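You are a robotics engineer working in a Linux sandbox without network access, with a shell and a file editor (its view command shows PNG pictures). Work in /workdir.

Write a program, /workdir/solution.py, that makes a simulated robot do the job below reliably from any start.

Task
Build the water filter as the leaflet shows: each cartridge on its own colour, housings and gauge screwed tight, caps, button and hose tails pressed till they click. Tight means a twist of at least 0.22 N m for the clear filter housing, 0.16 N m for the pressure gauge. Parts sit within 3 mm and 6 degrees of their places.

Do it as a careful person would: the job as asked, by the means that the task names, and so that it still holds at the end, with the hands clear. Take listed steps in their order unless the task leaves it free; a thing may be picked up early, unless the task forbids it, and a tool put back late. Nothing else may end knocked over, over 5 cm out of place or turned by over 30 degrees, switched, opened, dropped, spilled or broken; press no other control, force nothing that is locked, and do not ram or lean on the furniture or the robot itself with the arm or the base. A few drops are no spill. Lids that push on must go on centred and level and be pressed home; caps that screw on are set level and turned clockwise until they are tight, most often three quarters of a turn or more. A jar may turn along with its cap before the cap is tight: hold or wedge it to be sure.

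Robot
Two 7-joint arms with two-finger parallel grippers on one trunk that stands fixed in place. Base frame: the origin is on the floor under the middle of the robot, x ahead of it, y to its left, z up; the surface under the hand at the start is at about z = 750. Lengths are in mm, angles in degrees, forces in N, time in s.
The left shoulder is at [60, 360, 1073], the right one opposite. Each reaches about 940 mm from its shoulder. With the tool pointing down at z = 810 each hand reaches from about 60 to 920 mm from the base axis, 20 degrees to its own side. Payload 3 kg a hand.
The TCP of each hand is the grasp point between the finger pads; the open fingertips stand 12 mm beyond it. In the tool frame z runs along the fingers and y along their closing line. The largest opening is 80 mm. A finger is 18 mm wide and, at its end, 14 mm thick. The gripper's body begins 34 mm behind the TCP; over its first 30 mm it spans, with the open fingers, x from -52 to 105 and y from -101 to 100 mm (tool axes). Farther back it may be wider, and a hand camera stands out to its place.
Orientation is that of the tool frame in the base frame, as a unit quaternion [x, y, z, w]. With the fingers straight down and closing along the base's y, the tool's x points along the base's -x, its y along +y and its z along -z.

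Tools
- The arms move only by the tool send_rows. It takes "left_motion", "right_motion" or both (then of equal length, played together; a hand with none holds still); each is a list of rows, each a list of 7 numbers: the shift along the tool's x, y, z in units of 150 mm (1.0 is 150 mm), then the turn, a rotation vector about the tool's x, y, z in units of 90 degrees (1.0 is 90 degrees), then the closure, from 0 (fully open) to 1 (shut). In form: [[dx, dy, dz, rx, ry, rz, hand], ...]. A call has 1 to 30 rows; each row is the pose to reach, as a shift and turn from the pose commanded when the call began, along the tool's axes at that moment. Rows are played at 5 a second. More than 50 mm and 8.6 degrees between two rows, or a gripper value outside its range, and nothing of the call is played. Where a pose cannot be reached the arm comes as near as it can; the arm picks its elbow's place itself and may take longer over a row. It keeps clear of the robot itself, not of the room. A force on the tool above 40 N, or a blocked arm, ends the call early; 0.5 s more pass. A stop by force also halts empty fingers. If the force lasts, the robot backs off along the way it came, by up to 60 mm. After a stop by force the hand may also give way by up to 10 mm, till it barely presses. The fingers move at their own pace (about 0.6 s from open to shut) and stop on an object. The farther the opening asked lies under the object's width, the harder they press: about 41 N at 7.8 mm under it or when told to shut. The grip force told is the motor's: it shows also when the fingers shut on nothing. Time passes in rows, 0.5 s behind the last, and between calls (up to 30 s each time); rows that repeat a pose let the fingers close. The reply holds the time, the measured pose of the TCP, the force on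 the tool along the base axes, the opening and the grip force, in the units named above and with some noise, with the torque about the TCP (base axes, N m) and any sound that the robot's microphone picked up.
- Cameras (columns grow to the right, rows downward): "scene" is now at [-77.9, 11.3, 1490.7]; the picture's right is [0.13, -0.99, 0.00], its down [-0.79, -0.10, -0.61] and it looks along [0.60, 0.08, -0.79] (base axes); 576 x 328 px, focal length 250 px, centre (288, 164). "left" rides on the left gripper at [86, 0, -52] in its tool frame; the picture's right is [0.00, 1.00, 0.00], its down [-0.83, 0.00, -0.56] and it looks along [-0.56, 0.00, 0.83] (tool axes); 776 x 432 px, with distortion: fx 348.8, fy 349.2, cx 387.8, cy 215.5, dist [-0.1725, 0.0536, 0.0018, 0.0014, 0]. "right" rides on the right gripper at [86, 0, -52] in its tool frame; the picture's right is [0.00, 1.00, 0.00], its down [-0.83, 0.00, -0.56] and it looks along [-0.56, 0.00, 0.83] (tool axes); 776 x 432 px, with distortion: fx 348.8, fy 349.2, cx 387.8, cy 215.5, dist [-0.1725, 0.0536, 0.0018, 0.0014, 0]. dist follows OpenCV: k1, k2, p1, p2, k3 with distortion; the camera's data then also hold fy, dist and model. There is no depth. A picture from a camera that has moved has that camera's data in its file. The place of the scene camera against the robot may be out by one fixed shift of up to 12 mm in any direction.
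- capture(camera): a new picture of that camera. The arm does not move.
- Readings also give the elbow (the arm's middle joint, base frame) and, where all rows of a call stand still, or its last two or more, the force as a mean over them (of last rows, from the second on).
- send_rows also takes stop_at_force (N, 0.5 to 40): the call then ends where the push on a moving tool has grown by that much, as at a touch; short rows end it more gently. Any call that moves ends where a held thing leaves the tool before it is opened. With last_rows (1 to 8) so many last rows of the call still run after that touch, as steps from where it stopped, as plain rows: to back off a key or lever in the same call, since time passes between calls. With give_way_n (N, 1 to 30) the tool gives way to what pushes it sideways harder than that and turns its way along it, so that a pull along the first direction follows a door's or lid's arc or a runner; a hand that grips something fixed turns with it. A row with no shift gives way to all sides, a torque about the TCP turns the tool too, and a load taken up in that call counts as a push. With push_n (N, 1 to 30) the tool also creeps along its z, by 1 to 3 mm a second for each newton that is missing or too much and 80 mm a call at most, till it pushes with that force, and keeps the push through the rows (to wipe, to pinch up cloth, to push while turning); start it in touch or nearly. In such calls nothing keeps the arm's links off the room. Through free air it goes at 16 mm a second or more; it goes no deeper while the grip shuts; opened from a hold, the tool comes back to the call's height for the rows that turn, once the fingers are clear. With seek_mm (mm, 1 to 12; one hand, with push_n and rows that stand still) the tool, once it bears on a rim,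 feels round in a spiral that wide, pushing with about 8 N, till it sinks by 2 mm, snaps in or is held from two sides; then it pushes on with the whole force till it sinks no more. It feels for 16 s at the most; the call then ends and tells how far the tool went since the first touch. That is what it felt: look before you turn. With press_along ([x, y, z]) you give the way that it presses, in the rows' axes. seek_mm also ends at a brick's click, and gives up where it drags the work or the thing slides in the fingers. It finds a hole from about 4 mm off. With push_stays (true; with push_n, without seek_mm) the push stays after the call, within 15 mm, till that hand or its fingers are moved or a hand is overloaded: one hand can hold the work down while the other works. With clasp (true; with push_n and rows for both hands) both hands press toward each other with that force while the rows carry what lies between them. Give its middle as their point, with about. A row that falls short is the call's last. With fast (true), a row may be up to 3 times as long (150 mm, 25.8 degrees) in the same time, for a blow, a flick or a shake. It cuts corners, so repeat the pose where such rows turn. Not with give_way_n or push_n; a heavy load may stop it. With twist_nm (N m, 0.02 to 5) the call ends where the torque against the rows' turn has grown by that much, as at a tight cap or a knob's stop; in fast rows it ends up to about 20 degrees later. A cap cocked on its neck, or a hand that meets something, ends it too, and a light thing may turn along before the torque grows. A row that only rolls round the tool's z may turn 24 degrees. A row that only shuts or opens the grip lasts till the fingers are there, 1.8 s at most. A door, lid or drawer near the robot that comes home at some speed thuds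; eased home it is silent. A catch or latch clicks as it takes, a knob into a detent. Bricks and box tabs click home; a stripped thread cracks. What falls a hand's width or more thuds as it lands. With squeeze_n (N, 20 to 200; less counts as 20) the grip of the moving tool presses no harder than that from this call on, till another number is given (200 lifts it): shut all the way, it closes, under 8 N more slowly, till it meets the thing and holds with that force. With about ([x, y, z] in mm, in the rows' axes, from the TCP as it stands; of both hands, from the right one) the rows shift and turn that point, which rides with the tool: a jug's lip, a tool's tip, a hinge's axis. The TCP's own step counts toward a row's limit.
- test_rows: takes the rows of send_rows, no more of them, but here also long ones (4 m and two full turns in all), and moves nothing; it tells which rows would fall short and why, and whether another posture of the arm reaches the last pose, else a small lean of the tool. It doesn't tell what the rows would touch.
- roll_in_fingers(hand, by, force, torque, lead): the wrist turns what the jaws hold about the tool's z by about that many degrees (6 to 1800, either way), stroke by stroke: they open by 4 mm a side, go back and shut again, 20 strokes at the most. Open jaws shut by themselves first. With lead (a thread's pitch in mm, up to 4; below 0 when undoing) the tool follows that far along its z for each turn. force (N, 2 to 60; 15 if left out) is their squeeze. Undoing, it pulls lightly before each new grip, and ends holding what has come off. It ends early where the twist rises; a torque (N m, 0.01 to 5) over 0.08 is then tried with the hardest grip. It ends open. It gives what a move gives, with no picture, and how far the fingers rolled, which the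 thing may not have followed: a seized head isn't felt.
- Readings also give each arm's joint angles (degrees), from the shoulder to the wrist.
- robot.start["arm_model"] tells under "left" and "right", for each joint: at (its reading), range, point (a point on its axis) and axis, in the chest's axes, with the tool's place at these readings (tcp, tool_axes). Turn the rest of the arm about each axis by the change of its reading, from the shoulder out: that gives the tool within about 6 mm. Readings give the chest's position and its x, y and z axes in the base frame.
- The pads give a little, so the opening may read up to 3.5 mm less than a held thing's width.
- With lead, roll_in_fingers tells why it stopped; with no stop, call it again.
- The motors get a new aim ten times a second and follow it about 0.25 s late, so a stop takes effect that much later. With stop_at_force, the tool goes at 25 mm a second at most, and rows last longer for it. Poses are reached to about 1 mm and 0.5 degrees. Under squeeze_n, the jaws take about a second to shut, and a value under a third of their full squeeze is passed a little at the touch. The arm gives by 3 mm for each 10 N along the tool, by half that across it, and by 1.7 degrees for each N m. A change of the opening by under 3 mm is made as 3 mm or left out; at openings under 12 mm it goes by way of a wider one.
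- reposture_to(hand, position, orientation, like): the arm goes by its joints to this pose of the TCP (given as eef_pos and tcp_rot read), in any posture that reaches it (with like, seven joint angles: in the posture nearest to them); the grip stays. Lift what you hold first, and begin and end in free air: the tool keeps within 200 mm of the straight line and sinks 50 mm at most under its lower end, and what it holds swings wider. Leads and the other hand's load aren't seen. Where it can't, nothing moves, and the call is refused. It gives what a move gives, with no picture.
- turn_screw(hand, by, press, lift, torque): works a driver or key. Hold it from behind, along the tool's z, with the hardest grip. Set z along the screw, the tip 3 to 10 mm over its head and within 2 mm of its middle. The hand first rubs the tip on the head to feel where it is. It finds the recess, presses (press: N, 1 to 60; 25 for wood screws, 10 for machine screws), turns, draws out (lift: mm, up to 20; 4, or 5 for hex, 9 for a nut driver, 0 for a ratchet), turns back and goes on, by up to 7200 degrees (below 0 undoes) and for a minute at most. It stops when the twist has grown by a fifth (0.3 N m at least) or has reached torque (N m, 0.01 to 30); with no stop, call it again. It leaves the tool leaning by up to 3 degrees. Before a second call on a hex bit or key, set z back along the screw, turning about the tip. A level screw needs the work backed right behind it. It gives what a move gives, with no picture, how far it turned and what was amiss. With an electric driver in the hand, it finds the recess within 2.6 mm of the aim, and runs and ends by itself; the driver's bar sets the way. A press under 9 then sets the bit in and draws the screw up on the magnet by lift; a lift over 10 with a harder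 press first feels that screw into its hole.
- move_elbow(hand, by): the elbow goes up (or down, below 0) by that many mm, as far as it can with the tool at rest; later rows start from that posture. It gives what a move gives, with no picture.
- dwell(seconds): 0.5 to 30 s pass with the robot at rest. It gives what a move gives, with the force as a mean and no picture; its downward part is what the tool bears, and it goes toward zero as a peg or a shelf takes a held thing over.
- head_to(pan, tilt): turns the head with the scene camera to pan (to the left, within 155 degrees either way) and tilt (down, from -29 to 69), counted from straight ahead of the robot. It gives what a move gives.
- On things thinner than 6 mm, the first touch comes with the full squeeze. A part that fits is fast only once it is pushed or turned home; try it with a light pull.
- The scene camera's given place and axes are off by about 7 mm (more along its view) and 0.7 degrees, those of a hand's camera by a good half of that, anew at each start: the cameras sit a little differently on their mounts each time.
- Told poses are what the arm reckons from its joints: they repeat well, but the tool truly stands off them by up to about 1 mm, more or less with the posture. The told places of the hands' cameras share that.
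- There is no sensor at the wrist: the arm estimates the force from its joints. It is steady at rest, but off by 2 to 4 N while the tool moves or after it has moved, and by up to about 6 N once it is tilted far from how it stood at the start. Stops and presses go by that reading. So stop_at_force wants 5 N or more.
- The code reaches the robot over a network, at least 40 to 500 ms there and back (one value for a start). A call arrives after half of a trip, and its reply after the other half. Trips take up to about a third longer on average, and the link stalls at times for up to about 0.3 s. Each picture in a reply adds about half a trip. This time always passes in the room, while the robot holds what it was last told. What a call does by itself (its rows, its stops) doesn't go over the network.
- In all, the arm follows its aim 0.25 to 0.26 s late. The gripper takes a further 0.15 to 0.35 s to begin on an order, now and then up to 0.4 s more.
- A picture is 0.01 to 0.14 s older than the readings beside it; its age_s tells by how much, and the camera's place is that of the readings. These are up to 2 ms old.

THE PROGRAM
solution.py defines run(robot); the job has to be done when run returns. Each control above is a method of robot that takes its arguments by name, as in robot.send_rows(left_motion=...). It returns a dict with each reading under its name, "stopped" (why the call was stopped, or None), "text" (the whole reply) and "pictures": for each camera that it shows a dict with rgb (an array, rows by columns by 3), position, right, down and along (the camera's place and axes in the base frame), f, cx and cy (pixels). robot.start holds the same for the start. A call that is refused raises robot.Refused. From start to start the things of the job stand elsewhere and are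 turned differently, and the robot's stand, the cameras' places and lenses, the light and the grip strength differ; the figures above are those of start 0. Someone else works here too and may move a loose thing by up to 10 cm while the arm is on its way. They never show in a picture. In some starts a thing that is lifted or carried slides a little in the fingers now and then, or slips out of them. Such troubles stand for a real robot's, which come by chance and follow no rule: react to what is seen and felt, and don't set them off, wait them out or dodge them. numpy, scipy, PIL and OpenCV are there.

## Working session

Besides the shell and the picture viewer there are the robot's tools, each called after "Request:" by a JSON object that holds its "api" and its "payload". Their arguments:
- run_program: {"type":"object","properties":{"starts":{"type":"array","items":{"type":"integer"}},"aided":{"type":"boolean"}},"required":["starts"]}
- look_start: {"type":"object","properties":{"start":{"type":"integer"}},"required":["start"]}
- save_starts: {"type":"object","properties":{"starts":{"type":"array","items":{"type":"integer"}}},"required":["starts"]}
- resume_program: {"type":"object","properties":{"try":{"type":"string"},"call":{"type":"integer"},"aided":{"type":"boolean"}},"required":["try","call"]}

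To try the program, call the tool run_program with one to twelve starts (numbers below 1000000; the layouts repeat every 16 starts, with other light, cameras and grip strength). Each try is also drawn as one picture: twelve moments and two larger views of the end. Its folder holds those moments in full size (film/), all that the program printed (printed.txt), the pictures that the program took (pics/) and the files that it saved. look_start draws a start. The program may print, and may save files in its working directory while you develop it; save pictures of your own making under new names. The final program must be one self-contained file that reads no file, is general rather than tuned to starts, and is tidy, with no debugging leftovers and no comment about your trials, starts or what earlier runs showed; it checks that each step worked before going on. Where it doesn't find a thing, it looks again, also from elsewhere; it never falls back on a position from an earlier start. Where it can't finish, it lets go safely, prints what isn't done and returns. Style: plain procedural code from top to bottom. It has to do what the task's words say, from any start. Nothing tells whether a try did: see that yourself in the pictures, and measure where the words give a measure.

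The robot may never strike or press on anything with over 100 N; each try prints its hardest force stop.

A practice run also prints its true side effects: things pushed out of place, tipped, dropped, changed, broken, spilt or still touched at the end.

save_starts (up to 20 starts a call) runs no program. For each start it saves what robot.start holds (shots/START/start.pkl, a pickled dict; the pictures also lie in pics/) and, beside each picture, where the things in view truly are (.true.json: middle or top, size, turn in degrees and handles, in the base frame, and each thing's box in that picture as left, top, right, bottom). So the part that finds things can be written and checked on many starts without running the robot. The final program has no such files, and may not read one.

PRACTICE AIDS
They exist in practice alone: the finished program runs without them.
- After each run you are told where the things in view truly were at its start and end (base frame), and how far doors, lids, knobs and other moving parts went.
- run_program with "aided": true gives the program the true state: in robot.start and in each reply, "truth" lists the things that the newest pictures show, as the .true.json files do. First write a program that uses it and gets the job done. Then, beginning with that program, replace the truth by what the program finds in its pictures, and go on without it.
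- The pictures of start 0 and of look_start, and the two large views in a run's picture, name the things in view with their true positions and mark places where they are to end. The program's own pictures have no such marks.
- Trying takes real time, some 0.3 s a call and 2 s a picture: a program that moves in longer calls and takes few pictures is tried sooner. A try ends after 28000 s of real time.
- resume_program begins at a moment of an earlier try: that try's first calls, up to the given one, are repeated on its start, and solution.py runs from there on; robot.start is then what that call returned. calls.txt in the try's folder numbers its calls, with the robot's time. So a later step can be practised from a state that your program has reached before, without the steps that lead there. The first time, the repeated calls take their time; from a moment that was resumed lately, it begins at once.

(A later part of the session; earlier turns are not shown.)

```bash
cd /workdir; cat src/f_fit.py src/g_find.py src/h_clear.py
```

```text
# ---------------------------------------------------------------- fitting shapes to pictures

# Bounds of log(red / green), log(green / blue) and log(brightness), with the mat as the measure of the light.
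TINTS = {
    "blue": (-1.3, -0.2, -1.1, -0.28, -1.5, 1.2), "green": (-1.5, -0.25, 0.2, 1.5, -1.5, 1.2),
    "red": (0.7, 2.0, -0.2, 0.45, -1.5, 1.2), "orange": (0.38, 0.9, 0.45, 1.8, -1.2, 1.2),
    "yellow": (0.0, 0.37, 0.58, 2.6, -1.0, 1.2), "brass": (0.0, 0.47, 0.58, 2.4, -1.3, 1.2),
    "white": (-0.06, 0.18, -0.12, 0.22, -0.05, 1.5), "black": (-0.1, 0.25, -0.2, 0.25, -3.0, -0.55),
    "steel": (-0.15, 0.2, -0.15, 0.3, -0.7, 1.2), "mat": (-0.22, 0.0, -0.2, 0.08, -0.9, 0.45),
    "clear": (-0.32, -0.15, -0.22, 0.0, -0.6, 0.5), "olive": (-0.14, 0.03, 0.03, 0.2, -0.5, 0.5),
    "pale": (-0.13, 0.18, -0.13, 0.22, 0.05, 1.5), "wood": (0.1, 0.6, 0.15, 0.7, -1.0, 1.0), "hole": (-2, 2, -2, 3, -3.0, -0.6),
}
SOFTNESS = np.array([0.1, 0.12, 0.3])


def tints_at(view, px):
    rgb = sample(view["smooth"], px) * S["gain"].get(view["hand"], 1.0) + 6
    return np.log(np.stack([rgb[..., 0] / rgb[..., 1], rgb[..., 1] / rgb[..., 2], rgb.mean(-1) / 96], -1))


def likeness(tints, bounds):
    bounds = np.asarray(bounds)
    return np.clip((np.minimum(tints - bounds[..., ::2], bounds[..., 1::2] - tints) / SOFTNESS).min(-1) + 0.5, 0, 1)


def balance(views, spot):
    """Set each camera's gains so that the mat round this spot gets its usual colour."""
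    points = spot + np.stack(np.meshgrid(np.arange(-120, 60, 6), np.arange(-300, 330, 6), 0), -1).reshape(-1, 3)
    for hand in {view["hand"] for view in views}:
        rgb = np.concatenate([sample(view["smooth"], project(view, points))[in_picture(view, project(view, points))]
                              for view in views if view["hand"] == hand]) + 1
        grey = np.abs(np.log(rgb[:, 0] / rgb[:, 2]) + 0.2) < 0.35
        S["gain"][hand] = np.array([80, 90, 100]) / np.median(rgb[grey] if grey.any() else rgb, 0)


def screens(view, things):
    """The solids that may hide something from this camera: the things and its own fingers."""
    tubes, boxes = solids(things)
    return tubes, boxes + [("finger", view["tcp"], view["tool_axes"], np.subtract(low, 1.0), np.add(high, 1.0))
                           for low, high in finger_boxes(view["gap"])]


def edge_points(eye, tubes, boxes):
    """Points on the rims and sides of solids, with the edge's direction and the solid's number."""
    points, along, owner = [], [], []
    for n, (_, foot, axis, inner, outer, length) in enumerate(tubes):
        toward, side, _ = frame(axis, eye - foot + 1e-3).T
        for radius in (inner, outer)[inner == 0:]:
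            angle = np.linspace(0, 2 * np.pi, int(10 + radius), endpoint=False)[:, None] + 0.1
            for z in (0, length)[length < 1:]:
                points.append(foot + axis * z + radius * (toward * np.cos(angle) + side * np.sin(angle)))
                along.append(side * np.cos(angle) - toward * np.sin(angle))
        steps, lean = np.arange(2, length - 1, 2.5 + length / 25)[:, None], min(outer / abs((eye - foot) @ toward), 1)
        for sign in (-1, 1):
            points.append(foot + axis * steps + outer * (toward * lean + side * sign * np.sqrt(1 - lean ** 2)))
            along.append(axis + 0 * steps)
        owner += [n] * (sum(map(len, points)) - len(owner))
    for n, (_, p, rot, low, high) in enumerate(boxes):
        k = int(high[0] == HALF_X)
        steps = np.arange(low[k] + 4, high[k], 9.0)[:, None]
        for across in (low[1 - k], high[1 - k]):
            for z in (low[2], high[2]):
                points.append(p + rot[:, k] * steps + rot[:, 1 - k] * across + rot[:, 2] * z)
                along.append(rot[:, k] + 0 * steps)
        owner += [n - len(boxes)] * (sum(map(len, points)) - len(owner))
    return np.concatenate(points), np.concatenate(along), np.array(owner)


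def outline(view, thing, hiding):
    """The thing's edges that this camera sees: points, outward normals, colours, and which of them are mere shading."""
    tubes, boxes = solids([thing])
    points, along, owner = edge_points(view["eye"], tubes, boxes)
    keep = in_picture(view, project(view, points), 6)
    points, along, owner = points[keep], along[keep], owner[keep]
    tubes, boxes = tubes + hiding[0], hiding[1] + boxes
    owner = owner % (len(tubes) + len(boxes))
    colours = np.array([solid[0] for solid in tubes + boxes] + ["none"])
    far, normal = np.linalg.norm(points - view["eye"], axis=1), unit(np.cross(along, points - view["eye"]))
    aside = normal * (far / view["focal"][0])[:, None]
    met, depth = cast(view["eye"], np.concatenate([points + k * aside for k in (-0.4, 0.4, -2.5, 2.5)]), tubes, boxes)
    met, depth = met.reshape(4, -1), depth.reshape(4, -1)
    flip = met[0] != owner
    met, normal = np.where(flip, met[[1, 0, 3, 2]], met), np.where(flip[:, None], -normal, normal)
    seen, hidden = colours[met], far - np.where(flip, depth[[1, 0]], depth[:2])
    crease = (met == owner).all(0) & (hidden < 1.5).all(0) & (thing["kind"] not in ("base", "ring"))
    keep = (met[0] == owner) & (seen[0] != seen[1]) & (hidden[1] < 3) & (seen[2] == seen[0]) & (seen[3] != "finger") | crease
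    return points[keep], normal[keep], seen[0][keep], (crease | (seen[0] == "steel"))[keep]


def measure(view, points, normal, colours, shading, reach):
    """For each edge point: how far out (mm) the picture has the edge, px per mm there, and how well it shows (0 to 1)."""
    px = project(view, points)
    out = project(view, points + normal) - px
    scale, steps = np.linalg.norm(out, axis=1), np.arange(-reach - 2, reach + 2.1, 0.5)
    line_px = px[:, None] + (out / scale[:, None])[:, None] * steps[:, None]
    like = likeness(tints_at(view, line_px), np.array([TINTS[c] for c in colours])[:, None])
    rgb = sample(view["smooth"], line_px)
    slope = np.linalg.norm(rgb[:, 5:-3] - rgb[:, 3:-5], axis=-1)
    contrast = np.linalg.norm(rgb[:, 6:-2] - rgb[:, 2:-6], axis=-1) / (np.linalg.norm(rgb[:, 4:-4], axis=-1) + 20)
    beyond = np.where(shading[:, None], np.where(colours[:, None] == "steel", 0.7, like[:, 8:]), 1.15 - like[:, 8:])
    worth = np.minimum(contrast, 0.25) * 4 * (0.15 + like[:, :-8]) * beyond / 1.32
    steps, rows = steps[4:-4], np.arange(len(px))
    best = (worth * np.exp(-0.5 * (steps / reach) ** 2) * (slope + 1) ** 0.3).argmax(1)
    best = np.where(np.abs(steps - steps[best, None]) < 1.1, slope, 0).argmax(1)
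    return peak_centre(slope, steps, best) / scale, scale, worth[rows, best]


def others(thing, view):
    """The solids in front of which or behind which the thing may lie in this view."""
    span = lambda one: np.degrees((height_of(one["kind"]) / 2 + (125 if one["kind"] == "base" else 30))
                                  / np.linalg.norm(middle(one) - view["eye"]))
    return screens(view, [other for other in S["things"] if other is not thing and span(other) + span(thing)
                          > angle_between(middle(other) - view["eye"], middle(thing) - view["eye"])])


def displace(thing, pivot, shift, rot):
    thing["p"], thing["rot"] = pivot + shift + rot @ (thing["p"] - pivot), rot @ thing["rot"]


def fit(thing, views, spread, axes=np.eye(3), reaches=(8, 5, 3, 2, 2)):
    """Move the thing so that its edges lie on the pictures' edges. The spread (mm and degrees, in these axes) tells
    how far it may be from where it is thought to be. Notes the share of its outline that was found, and the evidence."""
    hiding, whole = [others(thing, view) for view in views], np.zeros(6)
    both = np.kron(np.eye(2), axes)
    prior = both @ np.diag(np.array(spread, float) ** -2) @ both.T
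    thing.update(score=0.0, evidence=0.0)
    for reach in reaches:
        pivot, rows = middle(thing), [np.zeros((0, 9))]
        for view, screen in zip(views, hiding):
            points, normal, colours, shading = outline(view, thing, screen)
            if len(points):
                out, scale, worth = measure(view, points, normal, colours, shading, reach)
                jac = np.hstack([normal, np.radians(np.cross(points - pivot, normal))])
                rows.append(np.column_stack([jac * scale[:, None], out * scale, worth, shading]))
        rows, step = np.concatenate(rows), np.zeros(6)
        jac, miss, worth, clear = rows[:, :6], rows[:, 6], rows[:, 7], rows[:, 8] == 0
        if clear.sum() < 6:
            return thing
        for width in (1.0, 0.6, 0.4, 0.3):
            weight = worth / (1 + ((miss - jac @ step) / (width * reach)) ** 2) ** 2
            step = np.linalg.solve(jac.T @ (jac * weight[:, None]) + prior, jac.T @ (weight * miss) - prior @ whole)
        displace(thing, pivot, step[:3], from_rotvec(step[3:]))
        whole += step
    found = worth * np.exp(-0.5 * (miss - jac @ step) ** 2)
    thing.update(score=float(found[clear].mean()), evidence=float((found - np.where(clear, 0.3, 0.12)).sum()))
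    return thing


# ---------------------------------------------------------------- finding things

CELL = 3.0
LEVELS = np.array([761.0, 771.0, 783.0, 840.0, 897.0])
# The ways a thing can rest: the tilt of its axis and the number of headings to try.
RESTS = {"base": [(0, 72)], "ring": [(0, 1)], "pin": [(0, 1)], "cap": [(0, 1), (90, 6)], "button": [(0, 1), (90, 6)],
         "tail": [(100, 18), (0, 1)], "gauge": [(0, 1), (57, 12), (90, 12)], "housing": [(90, 60), (0, 1)],
         **{colour: [(0, 1), (90, 36)] for colour in COLOURS}}


def cells(low, high):
    """A grid over the bench between two corners."""
    return np.stack(np.meshgrid(np.arange(low[0], high[0], CELL), np.arange(low[1], high[1], CELL), indexing="ij"), -1)


def at_level(xy, z):
    return np.concatenate([xy, np.full(np.shape(xy)[:-1] + (1,), z)], -1)


def covered(view):
    """Where the picture shows the fingers or a known thing."""
    mask = np.zeros(view["rgb"].shape[:2], np.uint8)
    tubes, boxes = screens(view, S["things"])
    shapes = [p + np.stack(np.meshgrid(*np.linspace(low, high, 5).T), -1).reshape(-1, 3) @ rot.T
              for _, p, rot, low, high in boxes]
    for _, foot, axis, _, outer, length in tubes:
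        rim = foot + outer * heading(np.arange(0, 360, 30)) @ frame(axis, [0.6, 0.7, 0.1]).T
        shapes.append(np.concatenate([rim, rim + axis * length]))
    for points in shapes:
        px = project(view, points)
        if in_picture(view, px, -60).any():
            cv2.fillConvexPoly(mask, cv2.convexHull(px[in_picture(view, px, -200)].astype(np.int32)), 1)
    return mask


def votes(views, xy, colour, level):
    """For each cell, how well the pictures agree that this colour is there at this height."""
    total, count = np.zeros((2,) + xy.shape[:2], np.float32)
    for view in views:
        px = project(view, at_level(xy, level))
        seen = in_picture(view, px) & (sample(covered(view), px) == 0)
        tints = tints_at(view, px[seen])
        total[seen] += likeness(tints, TINTS[colour]) + (likeness(tints, TINTS["olive"]) if colour == "clear" else 0)
        count[seen] += 1
    return total / np.maximum(count, min(len(views), 2))


def resting(kind, xy, tilt, bearing):
    thing = new_thing(kind, np.zeros(3), turn(UP, bearing) @ turn([0, 1, 0], tilt))
    thing["p"] += np.r_[xy - middle(thing)[:2], MAT_Z + 7 * (kind == "ring") - lowest(thing)]
    return thing


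def stencils(thing):
    """The thing's colours as seen from above, each with its level, as kernels: above 0 inside, below 0 round about."""
    lying_housing = thing["kind"] == "housing" and thing["rot"][2, 2] < 0.5
    tubes, boxes = solids([thing], lying_housing)
    half = int((165 if boxes else height_of(thing["kind"]) / 2 + 40) / CELL) * CELL
    grid = cells((-half, -half), (half + 1, half + 1))
    met, far = cast(np.array([0.1, 0.1, 2e4]), at_level(grid, MAT_Z).reshape(-1, 3), tubes, boxes)
    met, top = met.reshape(len(grid), -1), 2e4 - far.reshape(len(grid), -1)
    colours = np.array([solid[0] for solid in tubes + boxes] + ["none"])[met]
    for colour in set(colours.ravel()) - {"none", "steel", "hole"}:
        inside = (colours == colour).astype(np.uint8)
        grown = [cv2.dilate(inside, cv2.getStructuringElement(cv2.MORPH_ELLIPSE, (k, k))) for k in (3, 9)]
        band, z = grown[1] - grown[0], np.median(top[inside > 0]) - (22 if lying_housing else 7)
        if inside.sum() > 4:
            yield colour, LEVELS[np.abs(LEVELS - z).argmin()], inside / inside.sum() - band / band.sum()


def guesses(views, xy, kind):
    """Spot by spot, the likeliest first: the poses from which to fit a thing of this kind."""
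    maps, poses, scores = {}, [], []
    for tilt, number in RESTS[kind]:
        kernels = list(stencils(resting(kind, np.zeros(2), tilt, 0)))
        maps.update({key[:2]: votes(views, xy, *key[:2]) for key in kernels if key[:2] not in maps})
        for bearing in np.arange(number) * 360 / number:
            size = len(kernels[0][2])
            spin = cv2.getRotationMatrix2D((size // 2, size // 2), bearing, 1)
            shares = [cv2.filter2D(maps[colour, level], -1, cv2.warpAffine(kernel, spin, (size, size)))
                      for colour, level, kernel in kernels]
            scores.append((np.mean(shares, 0) + np.min(shares, 0)) / 2)
            poses.append((tilt, bearing))
    scores = np.array(scores)
    best = scores.max(0)
    for _, p, rot, low, high in S["leaflet"]:
        local = (at_level(xy, MAT_Z) - p) @ rot
        best[(local[..., 2] < high[2] + 15) & (local[..., 1] > low[1] + 20) & (local[..., 1] < high[1] - 20)] = -1
    while best.max() > 0.06:
        apart = np.linalg.norm(xy - xy.reshape(-1, 2)[best.argmax()], axis=-1)
        local, spots, starts = scores[:, apart < 10], xy[apart < 10], []
        for tilt, number in RESTS[kind]:
            own = [k for k, pose in enumerate(poses) if pose[0] == tilt]
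            first, ways = int(local[own].max(1).argmax()), 2 if number > 12 else 6
            starts += [resting(kind, spots[local[k].argmax()], *poses[k])
                       for k in {own[(first + number * i // ways) % number] for i in range(ways)} if local[k].max() > 0.4 * local.max()]
        yield starts
        best[apart < 18] = -1


def best_views(thing, views):
    """The nearest pictures that have the thing in them."""
    seen = [view for view in views if in_picture(view, project(view, middle(thing)), 12)
            and np.linalg.norm(view["eye"] - middle(thing)) < 650]
    return sorted(seen, key=lambda view: np.linalg.norm(view["eye"] - middle(thing)))[:4]


def inside(thing, point):
    local = (point - middle(thing)) @ thing["rot"]
    if thing["kind"] == "base":
        return abs(local[0]) < HALF_X and abs(local[1]) < HALF_Y and local[2] < 0
    return np.hypot(*local[:2]) < radius_of(thing["kind"]) and abs(local[2]) < height_of(thing["kind"]) / 2 + 2


def plausible(thing):
    """Whether a thing could rest like this: not in the air, not in the bench, and not inside another."""
    if not TABLE_Z - 5 < lowest(thing) < MAT_Z + (16 if thing["kind"] == "ring" else 6):
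        return False
    return not any(inside(other, middle(thing)) or inside(thing, middle(other)) for other in S["things"] if other["kind"] != "pin")


def find(views, xy, kind, wanted):
    """Note up to so many more things of this kind that these pictures show over this grid, the clearest first."""
    spread, tried = (10, 10, 3, 1, 1, 5) if kind == "base" else (8, 8, 5, 15, 15, 15), []
    for _, starts in zip(range(3 * wanted + 3), guesses(views, xy, kind) if wanted else ()):
        tried += [fit(thing, best_views(thing, views), spread, reaches=(9, 7, 5, 3, 2))
                  for thing in starts if len(best_views(thing, views)) > 1]
    S["tried"] = tried  #DEV
    taken = []
    for thing in sorted(tried, key=lambda thing: -thing["evidence"]):
        if len(taken) < wanted and thing["evidence"] > 3 and thing["score"] > 0.33 and plausible(thing):
            taken.append(thing)
            S["things"].append(thing)
    return taken


def find_leaflet(points):
    """The leaflet on its stand, as the leaning plane on which most of the raised features lie."""
    points, best, dice = points[points[:, 2] > 815], [], np.random.default_rng(0)
    for _ in range(300 * (len(points) > 30)):
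        a, b, c = dice.choice(points, 3)
        normal = unit(np.cross(b - a, c - a))
        on = points[np.abs((points - a) @ normal) < 4]
        best = on if len(on) > len(best) and 0.3 < abs(normal[2]) < 0.7 else best
    if len(best) > 25:
        centre = best.mean(0)
        normal = np.linalg.svd(best - centre, full_matrices=False)[2][2]
        axes = frame(normal * np.sign(normal[2]), UP)
        left, right = np.percentile((best - centre) @ axes[:, 1], [2, 98])
        foot, across = (TABLE_Z - centre[2]) / axes[2, 0], (left + right) / 2
        S["leaflet"] = [("leaflet", centre, axes, [foot, across - 250, -5], [foot + 310, across + 250, 8])]


# ---------------------------------------------------------------- keeping clear

# The hand's body, the box on its back, the camera and the wrist: lower and upper corners in the tool's axes.
HAND_BOXES = [((-24, -102, -60), (24, 102, -34)), ((-32, -102, -100), (32, 102, -60)), ((-52, -14, -82), (-28, 14, -42)),
              ((20, -16, -98), (110, 16, -48)), ((-52, -52, -240), (52, 52, -100))]
FAR = 30.0          # gaps wider than this are all alike
BLOCKED = 100.0     # the cost of a pose for each loose thing that has to be moved out of its way


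def filled(low, high, step):
    """Points all through a box."""
    sides = [np.linspace(a, b, int(np.ceil((b - a) / step)) + 1) for a, b in zip(low, high)]
    return np.stack(np.meshgrid(*sides), -1).reshape(-1, 3)


def skin(thing):
    """Points on the thing's outside."""
    tubes, boxes = solids([thing], True)
    points = [p + filled((*low[:2], high[2]), high, 12) @ rot.T for _, p, rot, low, high in boxes]
    for _, foot, axis, _, outer, length in tubes:
        rim = outer * heading(np.linspace(0, 360, int(8 + outer / 2), endpoint=False)) @ frame(axis, [0.6, 0.7, 0.1]).T
        points += [foot + axis * z + rim for z in np.linspace(0, length, int(length / 12) + 2)] + [foot + axis * length + rim / 2]
    return np.concatenate(points)


def obstacles(ignore=()):
    """Points on all that stands about, each lot with its thing if that is a loose part, else with None."""
    follow()
    lots = [(thing if thing["on"] is None and thing["kind"] in END_GRIP else None, skin(thing))
            for thing in S["things"] if not any(thing is other for other in ignore)]
    lots += [(None, p + filled((*low[:2], high[2]), high, 14) @ rot.T) for _, p, rot, low, high in S["leaflet"]]
    return lots + [(None, points) for points in S["fixtures"]]


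def load_boxes(hand):
    """A box round what the hand holds, in the tool's axes."""
    if not held(hand):
        return []
    points = skin(new_thing(held(hand)["kind"], *held(hand)["local"]))
    return [(points.min(0), points.max(0))]


def gaps(points, boxes, p, rot):
    """For each pose of the tool, the gap between its boxes and the points."""
    low, high = np.array(boxes, float).transpose(1, 0, 2)
    points = points[((points > p.min(0) - 300) & (points < p.max(0) + 300)).all(1)]
    local = (points - p[:, None]) @ rot
    pose, point = np.nonzero(((local > low.min(0) - FAR) & (local < high.max(0) + FAR)).all(-1))
    near, gap = local[pose, point][:, None], np.full(len(p), FAR)
    np.minimum.at(gap, pose, np.linalg.norm(np.maximum(np.maximum(low - near, near - high), 0), axis=-1).min(1))
    return gap


def underside(boxes, rot):
    """For each attitude of the tool, the height of its boxes' lowest corner over the TCP."""
    return (np.array(boxes, float) * rot[:, None, None, 2]).min(2).sum(-1).min(-1)


def rate(hand, p, rot, boxes, lots, approach=60.0):
    """The cost of each pose, reached along the fingers (infinite if it can't be), and the loose thing in its way."""
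    q, awkward = postures(hand, np.concatenate([p, p - approach * rot[:, :, 2]]), np.concatenate([rot, rot]))
    wrist, cost = forward(hand, q[:len(p)])[2][:, 5], awkward.reshape(2, -1).max(0)
    cost[(p[:, 2] + underside(HAND_BOXES, rot) < MAT_Z + 4) | (wrist[:, 2] < MAT_Z + 80)] = np.inf
    swept, blocker = [(np.subtract(low, (0, 0, approach)), high) for low, high in boxes + HAND_BOXES], [None] * len(p)
    for thing, points in lots:
        gap = np.minimum(gaps(points, swept, p, rot), np.linalg.norm(points[::3] - wrist[:, None], axis=2).min(1) - 75)
        cost += np.where(gap < 3, BLOCKED if thing else np.inf, (np.maximum(20 - gap, 0) / 5) ** 2)
        blocker = [thing if close else before for close, before in zip(gap < 3, blocker)]
    return cost, blocker


def way_across(hand, p, rot):
    """Poses from the hand's own to this one, as the joints would go."""
    ends = reading(hand, "joint angles"), postures(hand, p, rot)[0][0]
    places, attitudes, _, _ = forward(hand, np.linspace(*ends, 21))
    longest = max(np.linalg.norm(np.diff(places, axis=0), axis=1).max() / 40,
                  angle_of(attitudes[1:] @ attitudes[:-1].transpose(0, 2, 1)).max() / 7)
    places, attitudes, _, _ = forward(hand, np.linspace(*ends, int(20 * longest) + 2))
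    (places[0], attitudes[0]), places[-1], attitudes[-1] = aimed_pose(hand), p, rot
    return places, attitudes


def travel(hand, p, rot):
    """Go to a pose: up as far as is needed to be clear of all things, across, and down."""
    start, (places, attitudes) = aimed_pose(hand), way_across(hand, p, rot)
    boxes = HAND_BOXES + finger_boxes(max(S["gap"][hand], reading(hand, "opening"))) + load_boxes(hand)
    points = np.concatenate([np.zeros((1, 3))] + [points for _, points in obstacles([held(hand)])])
    level = MAT_Z + 20 - underside(boxes, attitudes)
    while True:
        places[:, 2] = np.maximum(places[:, 2], level)
        if gaps(points, boxes, places, attitudes).min() > 18:
            break
        level = places[:, 2].min() + 15
    across = list(zip(places, attitudes))
    stopped = send(hand, line(start, across[0]) + across + across[-1:] + line(across[-1], (p, rot)) + [(p, rot)])
    if stopped and np.linalg.norm(reading(hand, "force")) > 10:
        raise Trouble(f"the {hand} hand met something on its way")
    if stopped or not arrived(hand, p, rot):
        high = max(places[:, 2].min(), 980 - underside(boxes, attitudes).min())
        here = aimed_pose(hand)
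        move(hand, np.r_[here[0][:2], max(high, here[0][2])], here[1])
        go_by_joints(hand, np.r_[p[:2], high], rot)
        move(hand, p, rot)
        if not arrived(hand, p, rot):
            raise Trouble(f"the {hand} hand does not get to {p.round()}")


def park(hand):
    """Take the hand out of the way of the other arm, and give its own arm an easy posture."""
    p = np.array([300, 520 * SIDE[hand], 1120])
    if not arrived(hand, p, DOWN):
        travel(hand, p, DOWN)
        if np.abs(reading(hand, "joint angles") - postures(hand, p, DOWN)[0][0]).max() > 15:
            go_by_joints(hand, p, DOWN)
```

```bash
cd /workdir; cat src/i_look.py src/j_take.py
```

```text
# ---------------------------------------------------------------- looking

WANTED = {"base": 1, "ring": 3, "cap": 3, "orange": 1, "black": 1, "housing": 3, "white": 1,
          "button": 1, "gauge": 1, "tail": 2, "pin": 3}
# The views over the bench, for the left hand and mirrored for the right: spot looked at, yaw, lean and distance.
OVERVIEW = [(640, 130, 30, 10, 400), (680, 430, 10, 12, 400), (420, 490, 0, 24, 390), (400, 250, 80, 12, 380),
            (500, 110, -20, 20, 360), (450, 40, -60, 0, 400), (540, 360, -100, 24, 370), (350, 540, -50, 20, 380)]
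BENCH = cells((235, -620), (1000, 720))
YAWS = np.arange(0, 360, 15)


def look(hand):
    follow()
    return make_view(call("capture", camera=hand)["pictures"][hand], hand)


def viewpoint(hand, spot, yaw, lean, far):
    """The tool's pose from which its camera has this spot in the middle of the picture."""
    rot, (place, axes) = tool_down(yaw, lean), S["mount"][hand]
    return spot - rot @ (place + axes[:, 2] * far), rot


def overview(shift=0.0):
    views = []
    for hand in HANDS:
        park(OTHER[hand])
        S["gap"][hand], side = 80.0, SIDE[hand]
        for x, y, yaw, lean, far in OVERVIEW:
            travel(hand, *viewpoint(hand, np.array([x, y * side, MAT_Z]), (yaw + shift) * side, lean, far))
            views.append(look(hand))
    return views


def refit(thing, views, spread, axes=np.eye(3), starts=(), least=0.35, reaches=(8, 5, 3, 2, 2)):
    """Fit a known thing anew, also from other starting poses. If the pictures don't bear it out, it stays as it was."""
    before, tries = (thing["p"], thing["rot"]), []
    for p, rot in (before, *starts):
        thing.update(p=p, rot=rot)
        tries.append(dict(fit(thing, views, spread, axes, reaches)))
    thing.update(max(tries, key=lambda one: one["evidence"] - 2 * (one is not tries[0])))
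    note_fit(thing, before, tries)  #DEV
    if thing["score"] < least or thing["evidence"] < 1:
        thing["p"], thing["rot"] = before
        return False
    return True


def settle(part, views):
    """A part that seems to stand nearly upright on the table, the mat or a puck stands exactly so."""
    floor = min((TABLE_Z, MAT_Z, PUCK_Z)[:2 + (part["kind"] == "ring")], key=lambda z: abs(z - part["p"][2]))
    if part["kind"] in END_GRIP and tilt_of(part) < 9:
        displace(part, middle(part), np.zeros(3), swing(part["rot"][:, 2], UP))
        if abs(part["p"][2] - floor) < 3.6:
            part["p"] = np.r_[part["p"][:2], floor]
        fit(part, views, (3, 3, 0.1, 0.05, 0.05, 0.05), reaches=(4, 2, 2))


def take_stock(views, xy):
    """Check the loose things over this grid against the pictures, drop those that are gone, and find what is missing."""
    assembly = [thing for thing in S["things"] if thing["on"] == "base"]
    for thing in list(S["things"]):
        own, place = best_views(thing, views), middle(thing)[:2]
        if thing["on"] is None and len(own) > 1 and (place > xy[0, 0]).all() and (place < xy[-1, -1]).all():
            if refit(thing, own, (3, 3, 2, 1, 1, 2) if thing["kind"] == "base" else (3, 3, 2, 8, 8, 8), least=0.3):
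                settle(thing, own)
            elif thing["kind"] != "pin":
                forget(thing)
    if not things_of("base"):
        S["things"] = [thing for thing in S["things"] if thing["on"] != "base"]
        find(views, xy, "base", 1)
        S["things"] += assembly
        if not things_of("base"):
            return
    S["base"] = things_of("base")[0]
    follow()
    for kind, number in WANTED.items():
        for thing in find(views, xy, kind, number - len(things_of(kind))):
            settle(thing, best_views(thing, views))
    note_stock()  #DEV


def cell_of(points):
    """The indices of the bench's cells under these points."""
    cell = np.clip(np.round((points[..., :2] - BENCH[0, 0]) / CELL).astype(int), 0, np.subtract(BENCH.shape[:2], 1))
    return cell[..., 0], cell[..., 1]


def map_bench(views):
    """Note how much bare mat or table is round each cell, the pucks under the rings, and the large things at the back."""
    bare = [(votes(views, BENCH, colour, z) > 0.7).astype(np.uint8) for colour, z in (("mat", MAT_Z), ("wood", TABLE_Z))]
    mat, wood = (cv2.distanceTransform(np.pad(cell, 1), cv2.DIST_L2, 5)[1:-1, 1:-1] * CELL for cell in bare)
    S["room"], S["floor"] = np.maximum(mat, wood - 25), np.where(mat > wood, MAT_Z, TABLE_Z)
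    large = cv2.morphologyEx(1 - bare[1], cv2.MORPH_OPEN, np.ones((31, 31))) > 0
    clutter = at_level(BENCH, TABLE_Z + 150)[::5, ::5][(large & (BENCH[..., 0] > BENCH[mat > 0.3 * mat.max()][:, 0].max() + 100))[::5, ::5]]
    for _, p, rot, low, high in S["leaflet"]:
        across = (clutter - p) @ rot[:, 1]
        clutter = clutter[(across < low[1] - 60) | (across > high[1] + 60)]
        under = p + filled((low[0] + 40, low[1], 0), (low[0] + 40, high[1], 0), 3) @ rot.T
        across = (under[wood[cell_of(under)] == 0] - p) @ rot[:, 1]
        if len(across) > 100:
            low[1], high[1] = across.min() - 5, across.max() + 5
    S["fixtures"] = [np.concatenate([clutter, clutter - 70 * UP, np.zeros((1, 3))])]
    S["fixtures"] += [np.r_[ring["p"][:2], MAT_Z + 7] + 28 * heading(YAWS) for ring in things_of("ring") if ring["p"][2] > MAT_Z + 6]


def first_survey():
    views = overview()
    find_leaflet(calibrate(views))
    for attempt in range(3):
        if find(views, BENCH, "base", 1):
            balance(views, things_of("base")[0]["p"] * (1, 0, 1) + (-40, 50, 0))
            take_stock(views, BENCH)
            map_bench(views)
            return
        balance(views, np.array([500, 50, MAT_Z]))
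        views += overview(25 * (attempt + 1))
    raise Trouble("the base is not to be seen")


def look_round(spot):
    """Take stock of all that is near a spot, from three sides."""
    spot, lots, options = np.r_[spot[:2], MAT_Z], obstacles(), []
    for hand in HANDS:
        p, rot = (np.array(column) for column in zip(*(viewpoint(hand, spot, yaw, 16, 340) for yaw in YAWS)))
        cost = np.minimum(rate(hand, p, rot, finger_boxes(80), lots)[0], BLOCKED)
        for first in range(len(YAWS)):
            for apart in (3, 5):
                three = (first + apart * np.arange(3)) % len(YAWS)
                options.append((cost[three].sum() - apart + 3 * (hand != S["busy"]), hand, three[cost[three] < BLOCKED], p, rot))
    _, hand, chosen, p, rot = min(options, key=lambda option: option[0])
    park(OTHER[hand])
    S["gap"][hand], views = 80.0, []
    for k in chosen:
        travel(hand, p[k], rot[k])
        views.append(look(hand))
    take_stock(views, cells(spot[:2] - 210, spot[:2] + 210))


# ---------------------------------------------------------------- taking parts and setting them down

# Grips from a part's end and from its side: the width between the pads, and the TCP's distance from its foot.
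END_GRIP = {"button": (18.7, 18.5), "tail": (9.8, 32), "gauge": (37.1, 26), "ring": (5.3, 14.2), "cap": (24.7, 18),
            "housing": (37, 152), **{colour: (32.4, 92) for colour in COLOURS}}
SIDE_GRIP = {"tail": (17.1, (8,)), "housing": (53, (80, 95, 65, 110, 50, 35)), **{colour: (31.6, (45, 58, 32, 20)) for colour in COLOURS}}
RING_WALL = 25.3
HOVER = 60.0
MOST_LEAN = (-28.0, 45.0)       # with the hand low over the bench: the camera downward, and upward


def grasps(part):
    """The ways to take a part. From the "end" it can be mounted, from the "side" handed over, else only moved."""
    kind, foot, axis, tilt = part["kind"], part["p"], part["rot"][:, 2], tilt_of(part)
    bearing, (width, height), ways = np.degrees(np.arctan2(axis[1], axis[0])), END_GRIP[kind], []
    if kind == "ring":
        for rot in (swing(UP, axis) @ tool_down(yaw) for yaw in YAWS):
            ways += [("end", 0, width, foot + axis * height + side * (RING_WALL - 1.3) * rot[:, 1], rot) for side in (-1, 1)]
    elif tilt < 9:
        ways = [("end", 0, width, foot + axis * height, swing(UP, axis) @ tool_down(yaw)) for yaw in YAWS]
    elif tilt > 50 and kind in SIDE_GRIP:
        across, heights = SIDE_GRIP[kind]
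        for askew in (0, -14, 14, -28, 28) if kind == "tail" else (0,):
            for flip in (0, 180):
                rot = tool_down(bearing + askew + flip)
                ways += [("other" if flip else "side", (askew / 8) ** 2 + n, across, foot + axis * s, rot) for n, s in enumerate(heights)]
                ways += [("other", (askew / 8) ** 2 + 5, width, foot + axis * 29, rot)] * (kind == "tail")
    else:
        for flip, lean in ((180, max(-tilt, MOST_LEAN[0])), (0, min(tilt, MOST_LEAN[1]))):
            for askew in (0, -18, 18):
                for share in (1, 0.6):
                    rot = tool_down(bearing + flip + askew, lean * share)
                    ways.append(("other", (askew / 8) ** 2 + max(tilt - abs(lean) * share, 0) / 6, width,
                                 foot + axis * (height - 8.5) - rot[:, 2] * 8.5, rot))
    for use, cost, width, p, rot in ways:
        gap = 14.0 if kind == "ring" else width + 15
        too_low = 0 if kind == "ring" else max(lowest(part) + 2.5 - p[2] - underside(finger_boxes(gap), rot[None])[0], 0)
        yield dict(part=part, use=use, cost=cost, p=p + UP * too_low, rot=rot, width=width, gap=gap)


def best_grasp(part, afterwards):
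    """The cheapest way to take a part, given the cost of what must follow for each hand and kind of grip."""
    every, lots, plans = list(grasps(part)), obstacles([part]), []
    for width, gap in {(way["width"], way["gap"]) for way in every}:
        ways = [way for way in every if way["width"] == width]
        p, rot = (np.array([way[key] for way in ways]) for key in ("p", "rot"))
        for hand in HANDS:
            cost, blocker = rate(hand, p, rot, finger_boxes(gap) + finger_boxes(width), lots)
            cost += 1.0 * (hand != S["busy"]) + angle_of(rot @ DOWN.T) / 120 + np.maximum(-SIDE[hand] * p[:, 1], 0) / 60
            plans += [dict(way, hand=hand, blocker=thing, cost=way["cost"] + more + afterwards.get((hand, way["use"]), 0))
                      for way, more, thing in zip(ways, cost, blocker)]
    return min(plans, key=lambda plan: plan["cost"])


def confirm(part, view):
    """Find a loose part anew in a close picture. A lying cartridge may also be the other way round."""
    flip = turn(np.cross(part["rot"][:, 2], UP + 0.01), 180)
    starts = [(part["p"] + part["rot"][:, 2] * 99, flip @ part["rot"])] * (part["kind"] in COLOURS and tilt_of(part) > 50)
    if not refit(part, [view], (4, 4, 1, 6, 6, 6), starts=starts, reaches=(12, 8, 5, 3, 2)):
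        raise Trouble(f"the {part['kind']} is not where it was")
    settle(part, [view])


def check_hold(hand, view, spread):
    """See how the part sits in the fingers. The spread is along and about the tool's axes."""
    part, rot = held(hand), view["tool_axes"]
    slid = [(part["p"] - UP * far, part["rot"]) for far in (3.5, 7) if spread[2] > 1]
    seen = refit(part, [view], spread, rot, slid, least=0.25)
    attach(part, hand)
    return seen


def seize(hand, part, width):
    """Shut the fingers on a part, which comes to lie midway between the pads."""
    opening = grip(hand, 0, 20 if part["kind"] == "ring" else 200)
    if abs(opening - width) > 2.5:
        grip(hand, width + 12)
        raise Trouble(f"the fingers did not get the {part['kind']}")
    attach(part, hand)
    foot, axes = part["local"]
    axis, along = unit(axes[:, 2] * (1, 0, 1)), foot @ axes[:, 2]
    aside = np.copysign(RING_WALL, foot[1]) * (part["kind"] == "ring")
    part["local"] = ((foot - axes[:, 2] * along) * (1, 0, 1) + axis * along + (0, aside, 0), swing(axes[:, 2], axis) @ axes)


def pick(plan):
    """Look at a part from just above it and take it. Tells whether it still lay so that the plan held."""
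    hand, part = plan["hand"], plan["part"]
    park(OTHER[hand])
    S["gap"][hand], S["spot"] = plan["gap"], middle(part)
    travel(hand, plan["p"] - plan["rot"][:, 2] * HOVER, plan["rot"])
    confirm(part, look(hand))
    apart = lambda way: np.linalg.norm(way["p"] - plan["p"]) + angle_of(way["rot"] @ plan["rot"].T) + 99 * (way["width"] != plan["width"] or way["use"] != plan["use"])
    way = min(grasps(part), key=apart)
    if apart(way) > 12:
        return False
    if feel_to(hand, way["p"], way["rot"]) > 4 and feel_to(hand, way["p"], way["rot"]) > 4:
        raise Trouble(f"the fingers do not get down beside the {part['kind']}")
    if part["kind"] == "ring":
        move(hand, way["p"], way["rot"])
    seize(hand, part, way["width"])
    check_hold(hand, look(hand), (1.5, 0.4, 0.4, 0.3, 0.5 if way["use"] == "end" else 3, 0.3))
    S["spot"] = None
    p, rot = aimed_pose(hand)
    move(hand, p + UP * 20, rot, step=8)
    return True


def meeting(giver):
    """Where the giver holds its part upright, low over the bench, for the other hand to take it from above."""
    part, taker = held(giver), OTHER[giver]
    (foot, axes), lots, base = part["local"], obstacles([part]), S["base"]["p"]
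    p, rot, cost = [], [], []
    for ahead in (0.3, 0.7):
        level = frame([ahead, -SIDE[giver], 0], -UP)
        for x in (420, base[0] - 110, base[0] - 50):
            for y in (0, 90 * SIDE[giver]):
                for z in (920, 960, 1000, 1050, 1100):
                    p.append((x, y, z))
                    rot.append(swing(level @ axes[:, 2], UP) @ level)
                    cost.append((z - 920) / 25 + abs(x - base[0] + 110) / 30)
    p, rot = np.array(p), np.array(rot)
    cost += rate(giver, p, rot, finger_boxes(80) + load_boxes(giver), lots, 110)[0]
    top, down = p + rot @ foot + UP * END_GRIP[part["kind"]][1], np.array([frame(-UP, one[:, 2]) for one in rot])
    cost += rate(taker, top, down, [], lots)[0]
    if cost.min() >= BLOCKED:
        raise Trouble("there is no room to pass a part from hand to hand")
    return p[cost.argmin()], rot[cost.argmin()]


def hand_over(giver):
    """Stand a part that is held from its side upright, and take it by its end with the other hand."""
    part, taker = held(giver), OTHER[giver]
    (width, height), wide = END_GRIP[part["kind"]], reading(giver, "opening") + 16
    travel(giver, *meeting(giver))
    check_hold(giver, look(giver), (2, 0.4, 1.01, 0.3, 3, 0.3))
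    end = lambda: (part["p"] + part["rot"][:, 2] * height, frame(-part["rot"][:, 2], tool_pose(giver)[1][:, 2]))
    S["gap"][taker] = width + 16
    travel(taker, end()[0] + UP * HOVER, end()[1])
    if not refit(part, [look(taker)], (2.5, 2.5, 1, 1.5, 1.5, 1.5), least=0.25):
        raise Trouble(f"the {part['kind']} is not seen in the other hand")
    attach(part, giver)
    if feel_to(taker, *end()) > 3 and feel_to(taker, *end()) > 3:
        raise Trouble(f"the fingers do not get down beside the {part['kind']}")
    follow()
    seize(taker, part, width)
    grip(giver, wide)
    back_off(giver, 110)
    check_hold(taker, look(taker), (1.5, 0.4, 0.7, 0.3, 1.5, 0.3))
    park(giver)
    return taker


def let_go(hand, wider=12.0):
    """Take the load off the hand, open it and draw it back."""
    part, load = held(hand), max(-reading(hand, "force") @ tool_pose(hand)[1][:, 2], 0)
    follow()
    part["on"] = None
    wide, here, zero = reading(hand, "opening") + wider, (0, 0, -0.3 * load), np.zeros(3)
    send_rows(hand, [(here, zero, 0), (here, zero, wide)])
    back_off(hand, HOVER)


def within_reach(hand, spots):
    """Whether the hand works with ease at these spots on the bench."""
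    return np.abs(np.hypot(spots[:, 0] - 60, spots[:, 1] - 360 * SIDE[hand]) - 510) < 230


def set_down(hand, for_both=False):
    """Put the held part on a free spot: as upright as can be, or lying if it is held from the side."""
    part = held(hand)
    kind, (foot, axes), lots = part["kind"], part["local"], obstacles([part])
    slant, half = np.degrees(np.arctan2(-axes[0, 2], -axes[2, 2])), height_of(kind) / 2
    lying = kind in SIDE_GRIP and abs(slant) > 60
    rot = np.array([tool_down(yaw, 0 if lying else np.clip(-slant, *MOST_LEAN)) for yaw in YAWS])
    rot = rot[(rot @ axes)[:, 0, 2] > -0.3] if lying else rot[::2]
    under = lowest(new_thing(kind, rot[0] @ foot, rot[0] @ axes))
    boxes = finger_boxes(reading(hand, "opening") + 12) + load_boxes(hand)
    spots = np.dstack([BENCH, S["floor"]])[::5, ::5][S["room"][::5, ::5] > radius_of(kind) + 10]
    free = cKDTree(np.concatenate([points for _, points in lots])[:, :2]).query(spots[:, :2])[0] - radius_of(kind)
    merit = np.minimum(free, 110) - 0.12 * np.linalg.norm(spots - tool_pose(hand)[0], axis=1)
    merit -= 200 * for_both * ~within_reach(OTHER[hand], spots)
    merit[(free < 15) | ~within_reach(hand, spots)] = -np.inf
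    plans = []
    while len(plans) < 6 and merit.max() > -np.inf:
        spot = spots[merit.argmax()]
        p = spot - (rot @ (foot + axes[:, 2] * half)) * (1, 1, 0) + UP * (0.7 - under)
        ends = cell_of(spot + np.multiply.outer((-half, half), rot @ axes[:, 2]))
        flat = ((S["floor"][ends] == spot[2]) & (S["room"][ends] > 15)).all(0)
        cost = np.where(flat, angle_of(rot @ tool_pose(hand)[1].T) / 120, np.inf)
        if cost.min() < np.inf:
            cost += rate(hand, p, rot, boxes, lots)[0]
        if cost.min() < BLOCKED:
            plans.append((cost.min() - merit.max() / 8, p[cost.argmin()], rot[cost.argmin()]))
        merit[np.linalg.norm(spots - spot, axis=1) < 40] = -np.inf
    if not plans:
        raise Trouble(f"there is no room to set the {kind} down")
    _, p, rot = min(plans, key=lambda plan: plan[0])
    travel(hand, p - rot[:, 2] * 25, rot)
    feel_to(hand, p, rot, step=3)
    let_go(hand)
    if not lying and tilt_of(part) < 45:
        part.update(p=np.r_[middle(part)[:2], p[2] - 0.7 + under], rot=np.eye(3))
```

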